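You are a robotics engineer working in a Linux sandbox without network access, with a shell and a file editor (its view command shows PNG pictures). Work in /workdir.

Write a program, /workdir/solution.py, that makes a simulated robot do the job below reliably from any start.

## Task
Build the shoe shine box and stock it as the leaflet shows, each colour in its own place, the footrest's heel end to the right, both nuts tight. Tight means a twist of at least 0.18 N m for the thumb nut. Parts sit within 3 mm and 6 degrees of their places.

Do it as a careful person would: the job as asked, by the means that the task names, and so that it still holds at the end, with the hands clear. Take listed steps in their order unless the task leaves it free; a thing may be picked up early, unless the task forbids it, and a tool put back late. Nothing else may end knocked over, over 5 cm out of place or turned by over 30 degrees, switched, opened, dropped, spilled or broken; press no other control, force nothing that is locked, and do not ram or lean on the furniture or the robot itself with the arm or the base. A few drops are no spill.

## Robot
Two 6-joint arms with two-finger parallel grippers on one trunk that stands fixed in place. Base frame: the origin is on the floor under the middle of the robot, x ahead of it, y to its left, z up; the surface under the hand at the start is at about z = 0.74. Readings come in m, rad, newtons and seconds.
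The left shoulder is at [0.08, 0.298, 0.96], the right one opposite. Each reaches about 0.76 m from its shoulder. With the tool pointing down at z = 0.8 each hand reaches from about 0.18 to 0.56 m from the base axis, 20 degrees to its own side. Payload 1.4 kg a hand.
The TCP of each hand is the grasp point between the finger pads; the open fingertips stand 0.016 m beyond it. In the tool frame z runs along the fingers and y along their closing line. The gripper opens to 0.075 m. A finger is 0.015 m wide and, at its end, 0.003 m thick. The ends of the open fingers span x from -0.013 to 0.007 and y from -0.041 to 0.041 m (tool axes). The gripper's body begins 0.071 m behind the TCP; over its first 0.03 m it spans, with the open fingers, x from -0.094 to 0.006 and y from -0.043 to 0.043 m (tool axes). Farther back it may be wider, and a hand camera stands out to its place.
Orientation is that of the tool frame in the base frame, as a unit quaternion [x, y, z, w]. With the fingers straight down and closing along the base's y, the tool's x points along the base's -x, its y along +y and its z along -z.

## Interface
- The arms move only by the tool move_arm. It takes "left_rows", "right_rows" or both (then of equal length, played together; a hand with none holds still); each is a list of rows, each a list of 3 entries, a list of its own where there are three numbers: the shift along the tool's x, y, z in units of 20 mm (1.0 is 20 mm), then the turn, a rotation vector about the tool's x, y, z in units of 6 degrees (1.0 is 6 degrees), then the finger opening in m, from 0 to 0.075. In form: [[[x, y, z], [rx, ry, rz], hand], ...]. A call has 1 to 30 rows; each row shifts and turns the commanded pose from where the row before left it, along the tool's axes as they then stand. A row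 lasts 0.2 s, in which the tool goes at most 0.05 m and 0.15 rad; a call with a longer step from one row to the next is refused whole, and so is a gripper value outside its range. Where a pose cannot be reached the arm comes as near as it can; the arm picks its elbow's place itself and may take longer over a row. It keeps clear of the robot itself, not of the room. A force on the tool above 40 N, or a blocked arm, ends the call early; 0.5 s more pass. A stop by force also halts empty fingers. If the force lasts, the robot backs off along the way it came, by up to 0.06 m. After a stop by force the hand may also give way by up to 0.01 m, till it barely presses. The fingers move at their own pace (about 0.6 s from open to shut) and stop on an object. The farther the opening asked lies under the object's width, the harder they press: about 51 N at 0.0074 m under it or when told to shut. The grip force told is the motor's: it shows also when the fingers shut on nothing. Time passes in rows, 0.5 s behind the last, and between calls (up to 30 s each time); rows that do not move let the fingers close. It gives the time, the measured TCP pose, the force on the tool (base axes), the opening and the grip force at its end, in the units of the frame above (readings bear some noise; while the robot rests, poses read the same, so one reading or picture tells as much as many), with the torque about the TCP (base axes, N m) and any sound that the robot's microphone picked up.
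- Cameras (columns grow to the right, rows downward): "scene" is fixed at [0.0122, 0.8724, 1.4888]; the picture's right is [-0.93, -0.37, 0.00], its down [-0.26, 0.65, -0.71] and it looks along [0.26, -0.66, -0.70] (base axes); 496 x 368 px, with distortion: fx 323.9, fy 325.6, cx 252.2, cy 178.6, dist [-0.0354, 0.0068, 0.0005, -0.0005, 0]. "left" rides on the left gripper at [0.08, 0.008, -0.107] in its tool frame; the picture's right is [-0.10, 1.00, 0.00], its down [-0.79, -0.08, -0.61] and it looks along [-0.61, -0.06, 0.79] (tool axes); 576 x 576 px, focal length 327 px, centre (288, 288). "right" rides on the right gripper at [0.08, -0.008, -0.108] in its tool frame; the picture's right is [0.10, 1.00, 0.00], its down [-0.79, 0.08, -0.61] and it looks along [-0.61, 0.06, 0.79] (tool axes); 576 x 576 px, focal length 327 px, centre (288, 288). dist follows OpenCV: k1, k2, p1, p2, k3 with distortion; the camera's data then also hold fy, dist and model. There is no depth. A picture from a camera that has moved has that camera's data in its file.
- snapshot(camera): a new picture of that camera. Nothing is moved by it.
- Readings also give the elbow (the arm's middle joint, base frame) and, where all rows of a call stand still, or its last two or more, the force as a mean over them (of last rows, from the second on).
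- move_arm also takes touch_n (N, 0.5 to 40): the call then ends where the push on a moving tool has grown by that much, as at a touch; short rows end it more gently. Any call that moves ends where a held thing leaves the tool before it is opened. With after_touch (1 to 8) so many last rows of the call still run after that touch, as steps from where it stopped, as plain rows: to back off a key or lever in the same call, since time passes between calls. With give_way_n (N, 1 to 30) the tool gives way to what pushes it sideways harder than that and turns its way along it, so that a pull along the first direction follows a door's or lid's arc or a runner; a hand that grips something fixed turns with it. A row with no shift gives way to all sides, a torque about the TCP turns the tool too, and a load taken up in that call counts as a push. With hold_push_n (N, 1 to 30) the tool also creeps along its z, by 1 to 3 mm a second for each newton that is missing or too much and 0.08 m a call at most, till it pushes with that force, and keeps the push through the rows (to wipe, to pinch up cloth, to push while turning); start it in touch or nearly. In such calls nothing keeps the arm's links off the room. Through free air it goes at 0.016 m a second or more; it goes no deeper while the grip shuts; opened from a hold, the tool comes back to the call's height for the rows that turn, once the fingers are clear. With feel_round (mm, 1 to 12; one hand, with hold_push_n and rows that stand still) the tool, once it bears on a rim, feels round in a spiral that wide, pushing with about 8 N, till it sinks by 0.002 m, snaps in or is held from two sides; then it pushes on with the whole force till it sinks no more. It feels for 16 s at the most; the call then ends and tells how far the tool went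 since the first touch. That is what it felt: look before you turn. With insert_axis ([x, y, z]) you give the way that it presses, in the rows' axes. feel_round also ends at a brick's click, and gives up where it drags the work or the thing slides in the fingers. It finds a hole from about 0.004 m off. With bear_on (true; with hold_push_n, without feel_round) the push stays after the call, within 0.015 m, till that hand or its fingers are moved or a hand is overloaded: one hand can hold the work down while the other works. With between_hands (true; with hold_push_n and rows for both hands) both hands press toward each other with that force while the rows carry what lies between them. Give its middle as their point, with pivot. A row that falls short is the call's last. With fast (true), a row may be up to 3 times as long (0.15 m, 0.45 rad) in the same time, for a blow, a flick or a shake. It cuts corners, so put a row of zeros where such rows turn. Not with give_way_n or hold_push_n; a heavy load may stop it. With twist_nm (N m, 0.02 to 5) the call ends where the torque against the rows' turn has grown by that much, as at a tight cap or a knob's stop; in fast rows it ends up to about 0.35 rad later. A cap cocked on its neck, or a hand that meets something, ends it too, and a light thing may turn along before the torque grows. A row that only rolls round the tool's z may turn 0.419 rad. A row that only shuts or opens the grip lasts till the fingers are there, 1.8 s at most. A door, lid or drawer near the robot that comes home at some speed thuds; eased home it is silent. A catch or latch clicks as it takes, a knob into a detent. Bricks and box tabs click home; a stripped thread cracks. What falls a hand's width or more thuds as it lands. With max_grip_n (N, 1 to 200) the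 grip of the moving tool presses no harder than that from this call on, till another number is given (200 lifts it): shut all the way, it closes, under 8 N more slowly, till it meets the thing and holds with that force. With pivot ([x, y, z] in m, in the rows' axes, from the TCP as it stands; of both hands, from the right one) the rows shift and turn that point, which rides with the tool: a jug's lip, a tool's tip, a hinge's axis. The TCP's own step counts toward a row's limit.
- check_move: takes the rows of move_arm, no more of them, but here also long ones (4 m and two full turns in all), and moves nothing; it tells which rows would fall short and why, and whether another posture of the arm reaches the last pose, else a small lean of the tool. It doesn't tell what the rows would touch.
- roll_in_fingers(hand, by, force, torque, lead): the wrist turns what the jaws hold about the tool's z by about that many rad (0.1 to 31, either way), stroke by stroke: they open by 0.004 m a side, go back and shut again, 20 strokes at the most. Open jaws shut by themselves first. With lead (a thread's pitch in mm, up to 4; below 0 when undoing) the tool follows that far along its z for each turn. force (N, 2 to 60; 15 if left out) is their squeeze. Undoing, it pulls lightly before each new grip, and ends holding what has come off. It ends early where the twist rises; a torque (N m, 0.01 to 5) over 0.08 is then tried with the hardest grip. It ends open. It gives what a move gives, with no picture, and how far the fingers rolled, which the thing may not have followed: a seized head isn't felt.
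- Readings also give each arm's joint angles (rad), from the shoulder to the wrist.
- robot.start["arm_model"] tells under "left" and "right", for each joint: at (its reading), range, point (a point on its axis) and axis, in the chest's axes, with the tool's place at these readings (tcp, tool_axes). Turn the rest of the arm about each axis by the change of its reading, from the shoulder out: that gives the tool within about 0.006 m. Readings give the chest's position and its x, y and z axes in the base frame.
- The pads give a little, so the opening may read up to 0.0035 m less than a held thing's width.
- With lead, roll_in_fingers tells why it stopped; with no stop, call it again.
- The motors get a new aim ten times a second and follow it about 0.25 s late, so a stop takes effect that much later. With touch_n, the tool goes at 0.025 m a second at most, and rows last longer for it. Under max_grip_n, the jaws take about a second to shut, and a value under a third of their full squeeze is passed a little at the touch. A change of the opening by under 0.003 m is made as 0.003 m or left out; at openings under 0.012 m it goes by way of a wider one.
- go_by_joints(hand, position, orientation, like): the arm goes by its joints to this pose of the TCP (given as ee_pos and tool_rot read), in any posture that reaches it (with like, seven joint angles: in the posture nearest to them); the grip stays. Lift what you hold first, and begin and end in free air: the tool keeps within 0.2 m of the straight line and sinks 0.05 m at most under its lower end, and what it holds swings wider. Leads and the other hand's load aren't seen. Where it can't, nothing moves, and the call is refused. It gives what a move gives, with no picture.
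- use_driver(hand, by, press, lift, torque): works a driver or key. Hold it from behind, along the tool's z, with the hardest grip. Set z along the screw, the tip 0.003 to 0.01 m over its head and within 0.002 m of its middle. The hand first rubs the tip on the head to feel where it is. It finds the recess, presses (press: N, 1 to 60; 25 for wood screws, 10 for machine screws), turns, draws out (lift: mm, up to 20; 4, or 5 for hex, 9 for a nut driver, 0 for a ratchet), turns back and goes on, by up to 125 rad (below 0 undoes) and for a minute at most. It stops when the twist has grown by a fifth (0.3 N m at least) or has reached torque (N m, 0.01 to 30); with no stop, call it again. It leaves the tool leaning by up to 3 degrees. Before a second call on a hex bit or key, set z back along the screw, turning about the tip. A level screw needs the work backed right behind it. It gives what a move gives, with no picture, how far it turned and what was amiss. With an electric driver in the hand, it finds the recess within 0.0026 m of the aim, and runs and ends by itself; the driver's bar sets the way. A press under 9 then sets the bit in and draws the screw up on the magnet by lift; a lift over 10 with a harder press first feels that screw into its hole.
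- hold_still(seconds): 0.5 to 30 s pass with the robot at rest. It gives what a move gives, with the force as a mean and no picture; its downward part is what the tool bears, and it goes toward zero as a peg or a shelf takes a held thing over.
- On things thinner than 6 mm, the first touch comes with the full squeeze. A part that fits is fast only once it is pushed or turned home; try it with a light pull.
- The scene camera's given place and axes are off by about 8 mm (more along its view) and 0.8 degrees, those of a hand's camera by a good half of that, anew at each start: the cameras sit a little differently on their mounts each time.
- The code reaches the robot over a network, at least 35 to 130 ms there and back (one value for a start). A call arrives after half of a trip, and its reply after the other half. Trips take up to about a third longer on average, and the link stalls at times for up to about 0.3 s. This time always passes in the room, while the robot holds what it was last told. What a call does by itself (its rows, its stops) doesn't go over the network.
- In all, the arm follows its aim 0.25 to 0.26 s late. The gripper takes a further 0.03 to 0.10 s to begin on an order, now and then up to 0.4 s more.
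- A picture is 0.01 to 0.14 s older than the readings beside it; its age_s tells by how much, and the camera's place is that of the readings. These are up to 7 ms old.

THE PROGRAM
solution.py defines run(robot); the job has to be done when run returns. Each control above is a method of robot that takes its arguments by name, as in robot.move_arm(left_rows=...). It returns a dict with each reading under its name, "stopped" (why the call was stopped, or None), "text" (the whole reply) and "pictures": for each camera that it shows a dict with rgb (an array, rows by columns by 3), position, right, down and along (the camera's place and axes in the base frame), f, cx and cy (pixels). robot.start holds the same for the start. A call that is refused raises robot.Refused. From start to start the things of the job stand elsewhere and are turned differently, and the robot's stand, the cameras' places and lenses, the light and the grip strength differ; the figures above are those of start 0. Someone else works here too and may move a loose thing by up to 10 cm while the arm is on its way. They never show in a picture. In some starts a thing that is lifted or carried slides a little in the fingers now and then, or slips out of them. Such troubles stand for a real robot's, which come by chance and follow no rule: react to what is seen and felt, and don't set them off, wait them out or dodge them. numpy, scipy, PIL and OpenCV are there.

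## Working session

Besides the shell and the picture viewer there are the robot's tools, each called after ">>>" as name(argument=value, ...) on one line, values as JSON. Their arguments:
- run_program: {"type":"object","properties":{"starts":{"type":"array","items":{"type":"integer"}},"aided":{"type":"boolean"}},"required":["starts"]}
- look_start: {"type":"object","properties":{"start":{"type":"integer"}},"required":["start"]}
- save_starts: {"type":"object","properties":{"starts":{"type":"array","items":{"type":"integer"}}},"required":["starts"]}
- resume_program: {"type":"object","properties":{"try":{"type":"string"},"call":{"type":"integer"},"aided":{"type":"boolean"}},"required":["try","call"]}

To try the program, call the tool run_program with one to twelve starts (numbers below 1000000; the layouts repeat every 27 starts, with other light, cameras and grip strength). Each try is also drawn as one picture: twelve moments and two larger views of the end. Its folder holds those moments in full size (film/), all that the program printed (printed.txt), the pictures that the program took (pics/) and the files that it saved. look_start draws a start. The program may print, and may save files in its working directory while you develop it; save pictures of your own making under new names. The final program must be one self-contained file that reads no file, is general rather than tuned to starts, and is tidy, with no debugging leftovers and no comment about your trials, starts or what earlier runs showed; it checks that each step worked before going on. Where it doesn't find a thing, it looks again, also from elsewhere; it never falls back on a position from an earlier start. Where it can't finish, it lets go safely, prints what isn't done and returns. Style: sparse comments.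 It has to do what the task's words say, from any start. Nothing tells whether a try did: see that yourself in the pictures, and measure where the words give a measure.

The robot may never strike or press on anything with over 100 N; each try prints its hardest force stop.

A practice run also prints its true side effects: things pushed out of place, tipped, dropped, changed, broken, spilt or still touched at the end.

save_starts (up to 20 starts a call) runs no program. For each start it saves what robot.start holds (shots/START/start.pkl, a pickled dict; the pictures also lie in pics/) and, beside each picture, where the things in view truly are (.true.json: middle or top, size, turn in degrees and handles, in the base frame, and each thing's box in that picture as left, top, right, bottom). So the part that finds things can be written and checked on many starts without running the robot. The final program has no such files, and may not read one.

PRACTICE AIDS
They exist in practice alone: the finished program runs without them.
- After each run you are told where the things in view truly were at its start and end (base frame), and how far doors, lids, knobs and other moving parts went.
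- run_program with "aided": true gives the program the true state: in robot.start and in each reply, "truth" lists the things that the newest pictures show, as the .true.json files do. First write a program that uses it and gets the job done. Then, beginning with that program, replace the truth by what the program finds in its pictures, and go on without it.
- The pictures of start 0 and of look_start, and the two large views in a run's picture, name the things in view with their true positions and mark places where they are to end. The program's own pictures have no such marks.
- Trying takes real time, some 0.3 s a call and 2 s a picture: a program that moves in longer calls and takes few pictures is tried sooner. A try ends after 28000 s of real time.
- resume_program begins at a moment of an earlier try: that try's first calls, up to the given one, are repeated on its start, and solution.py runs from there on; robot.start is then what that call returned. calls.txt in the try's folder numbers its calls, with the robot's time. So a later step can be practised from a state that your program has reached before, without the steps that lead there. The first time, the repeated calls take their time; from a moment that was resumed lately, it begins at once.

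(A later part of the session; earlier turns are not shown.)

View /workdir/tmp/a.png

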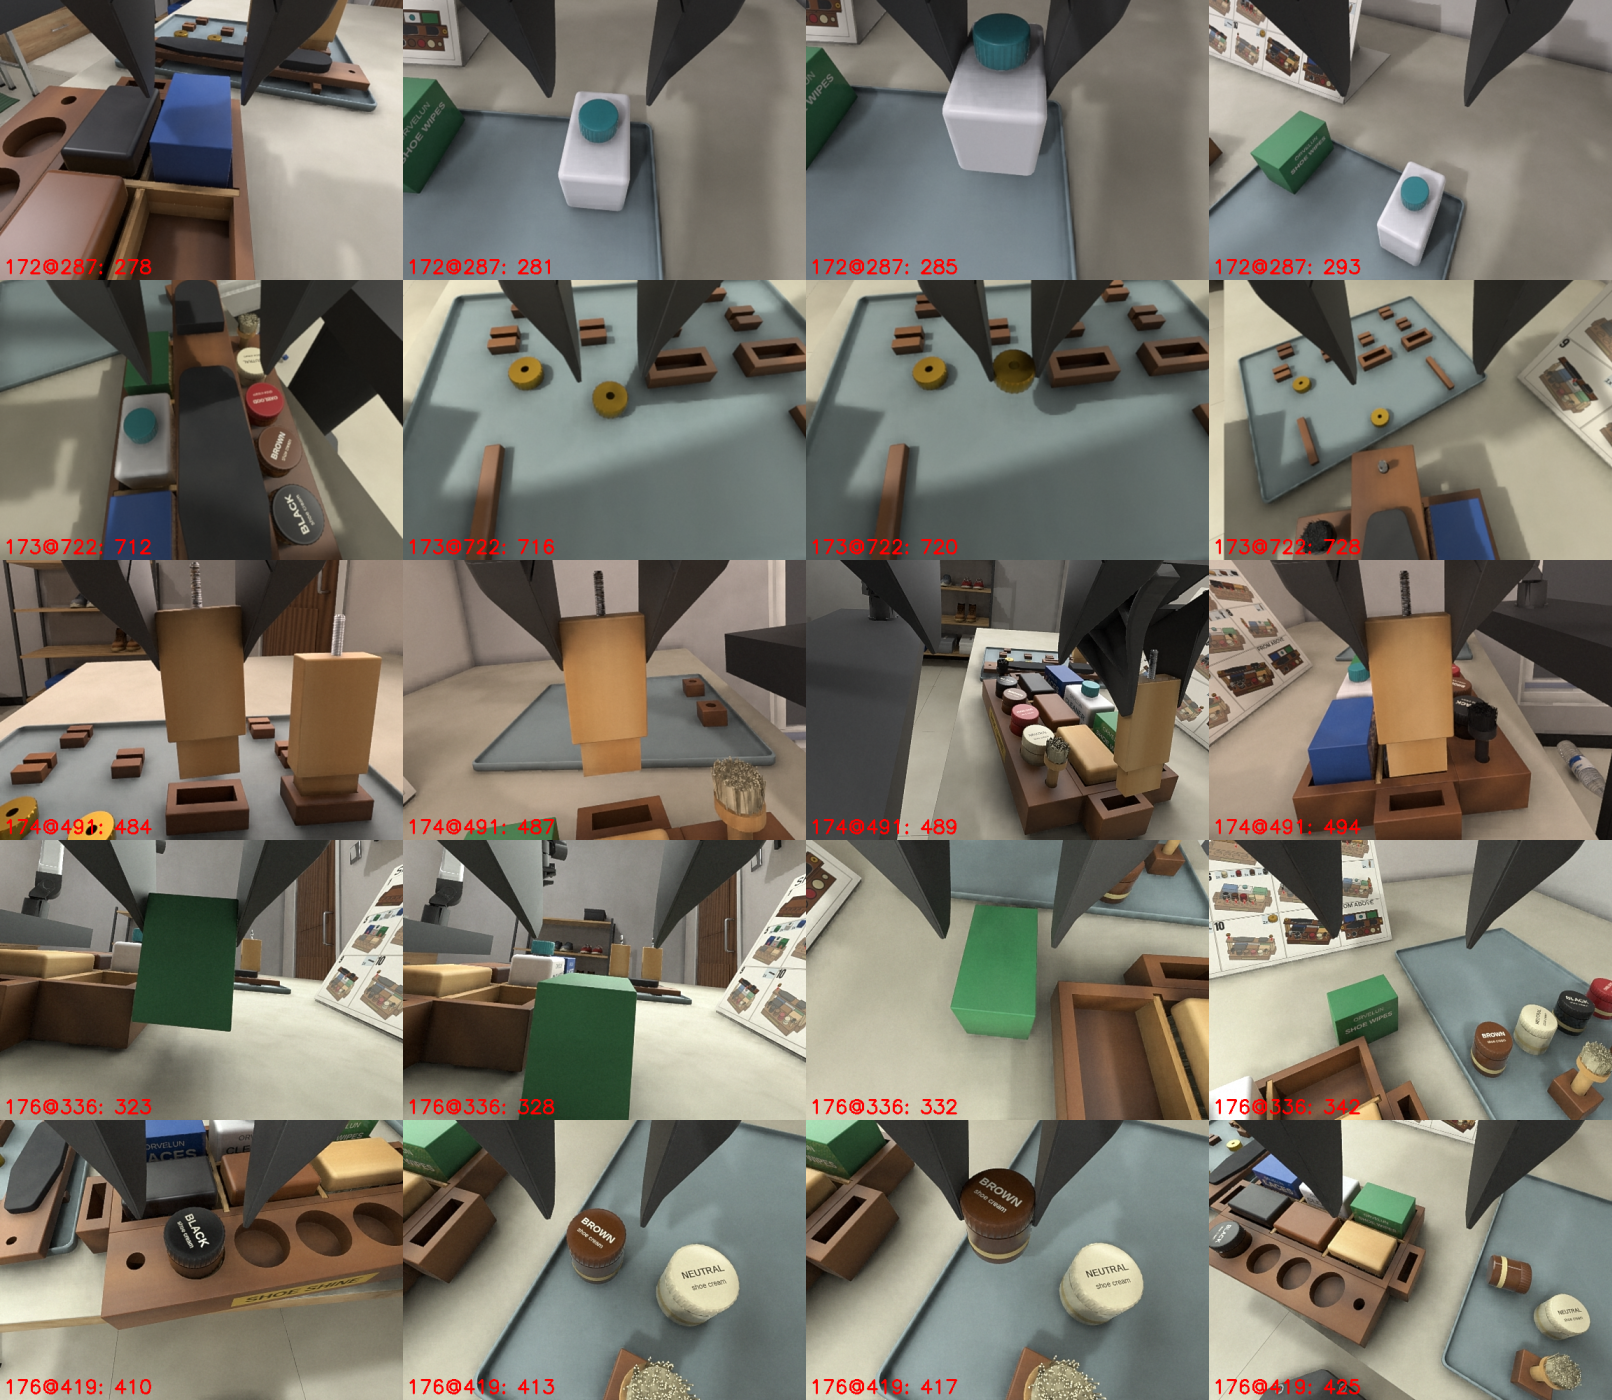

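View /workdir/tmp/b.png

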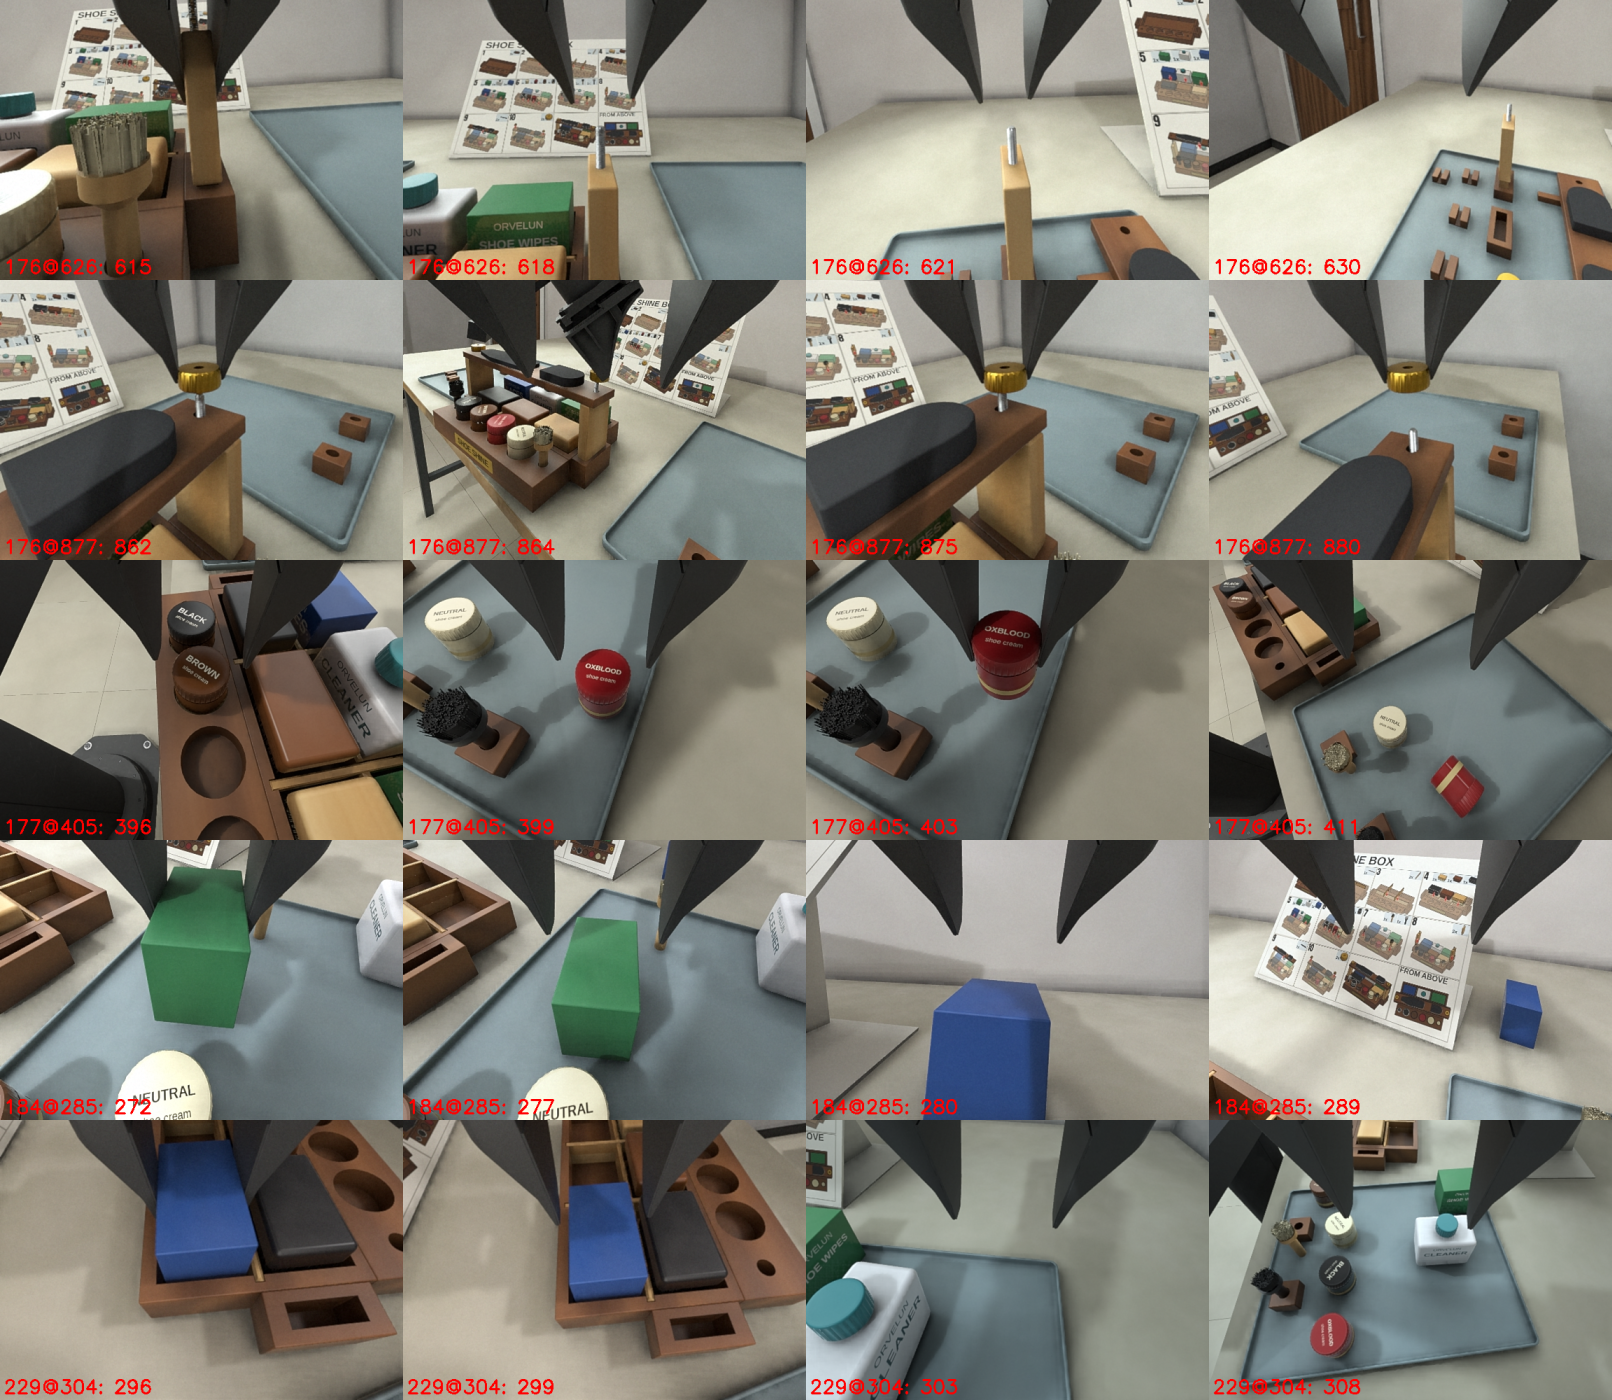

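View /workdir/tmp/c.png

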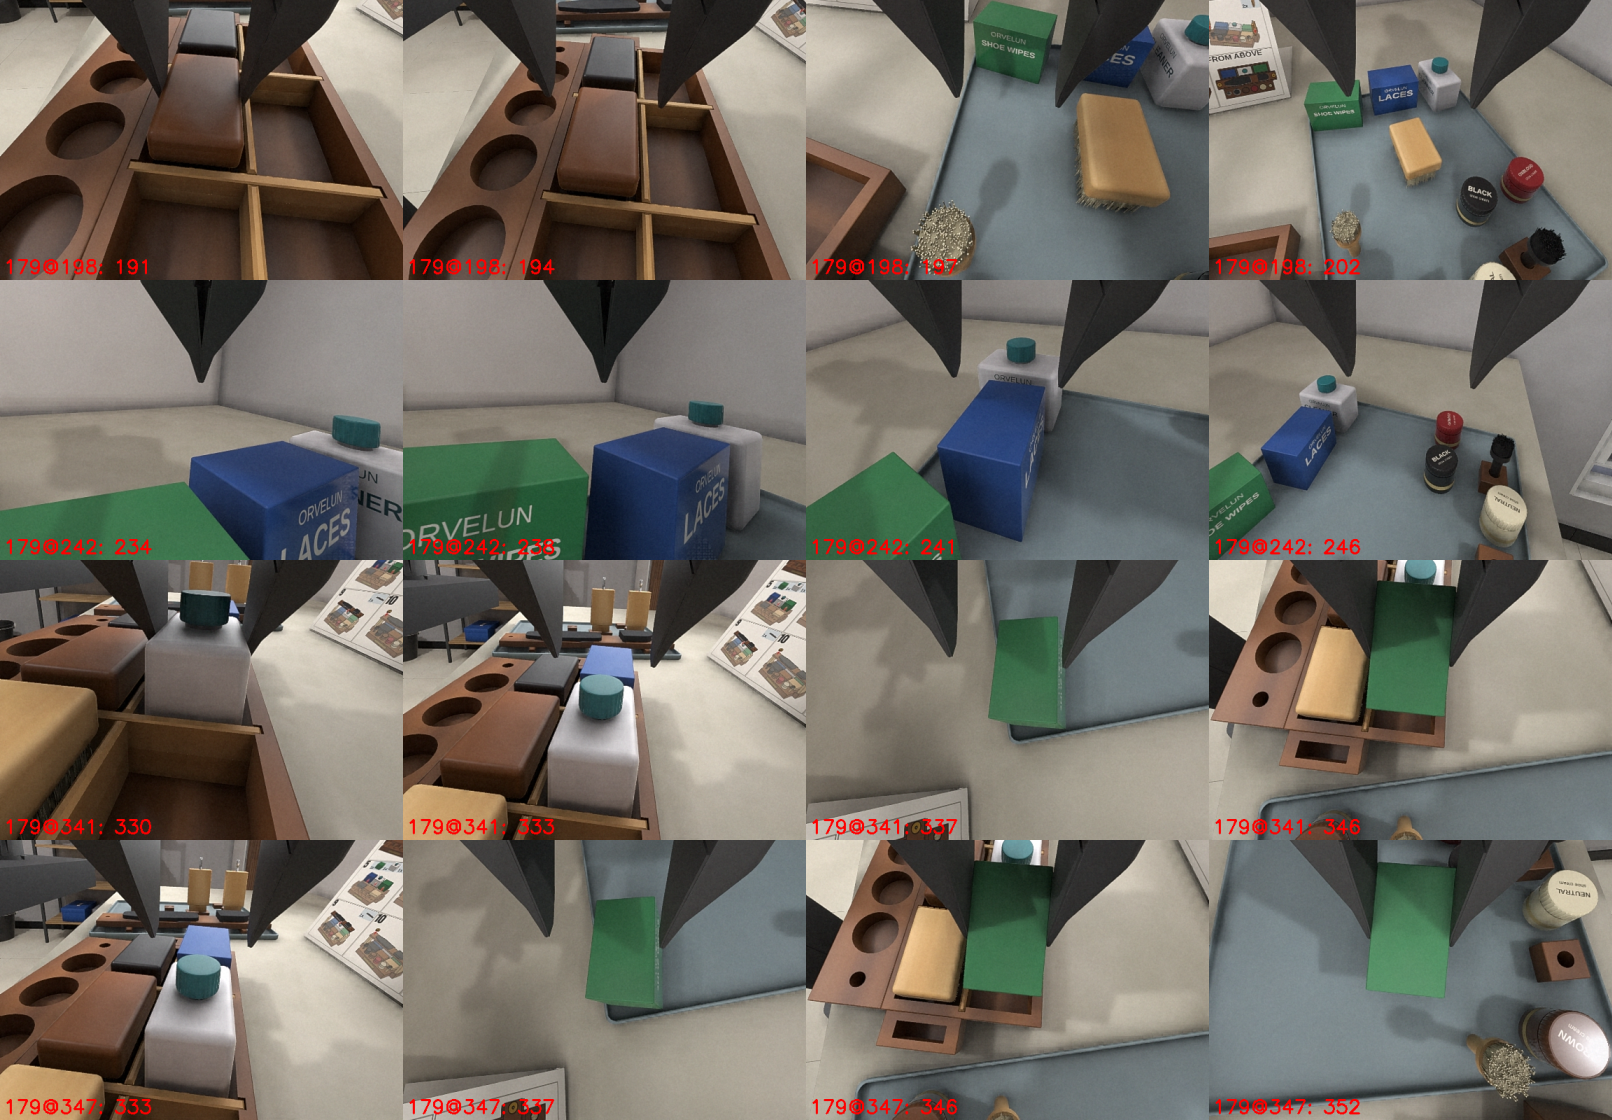

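```bash
cd /workdir && cmp solution.py tmp/final_v12.py && echo "identical to tested build" && python3 -m py_compile solution.py && echo compiles && wc -l solution.py && grep -nE "open\(|imread|imwrite|pickle|np\.load|np\.save|truth|\.save\(" solution.py; ls -dt */ | head; ls -t tries 2>/dev/null | head -15
```

```text
identical to tested build
compiles
2833 solution.py
__pycache__/
tmp/
runs/
dev/
shots/
src/
pics/
start0/
```

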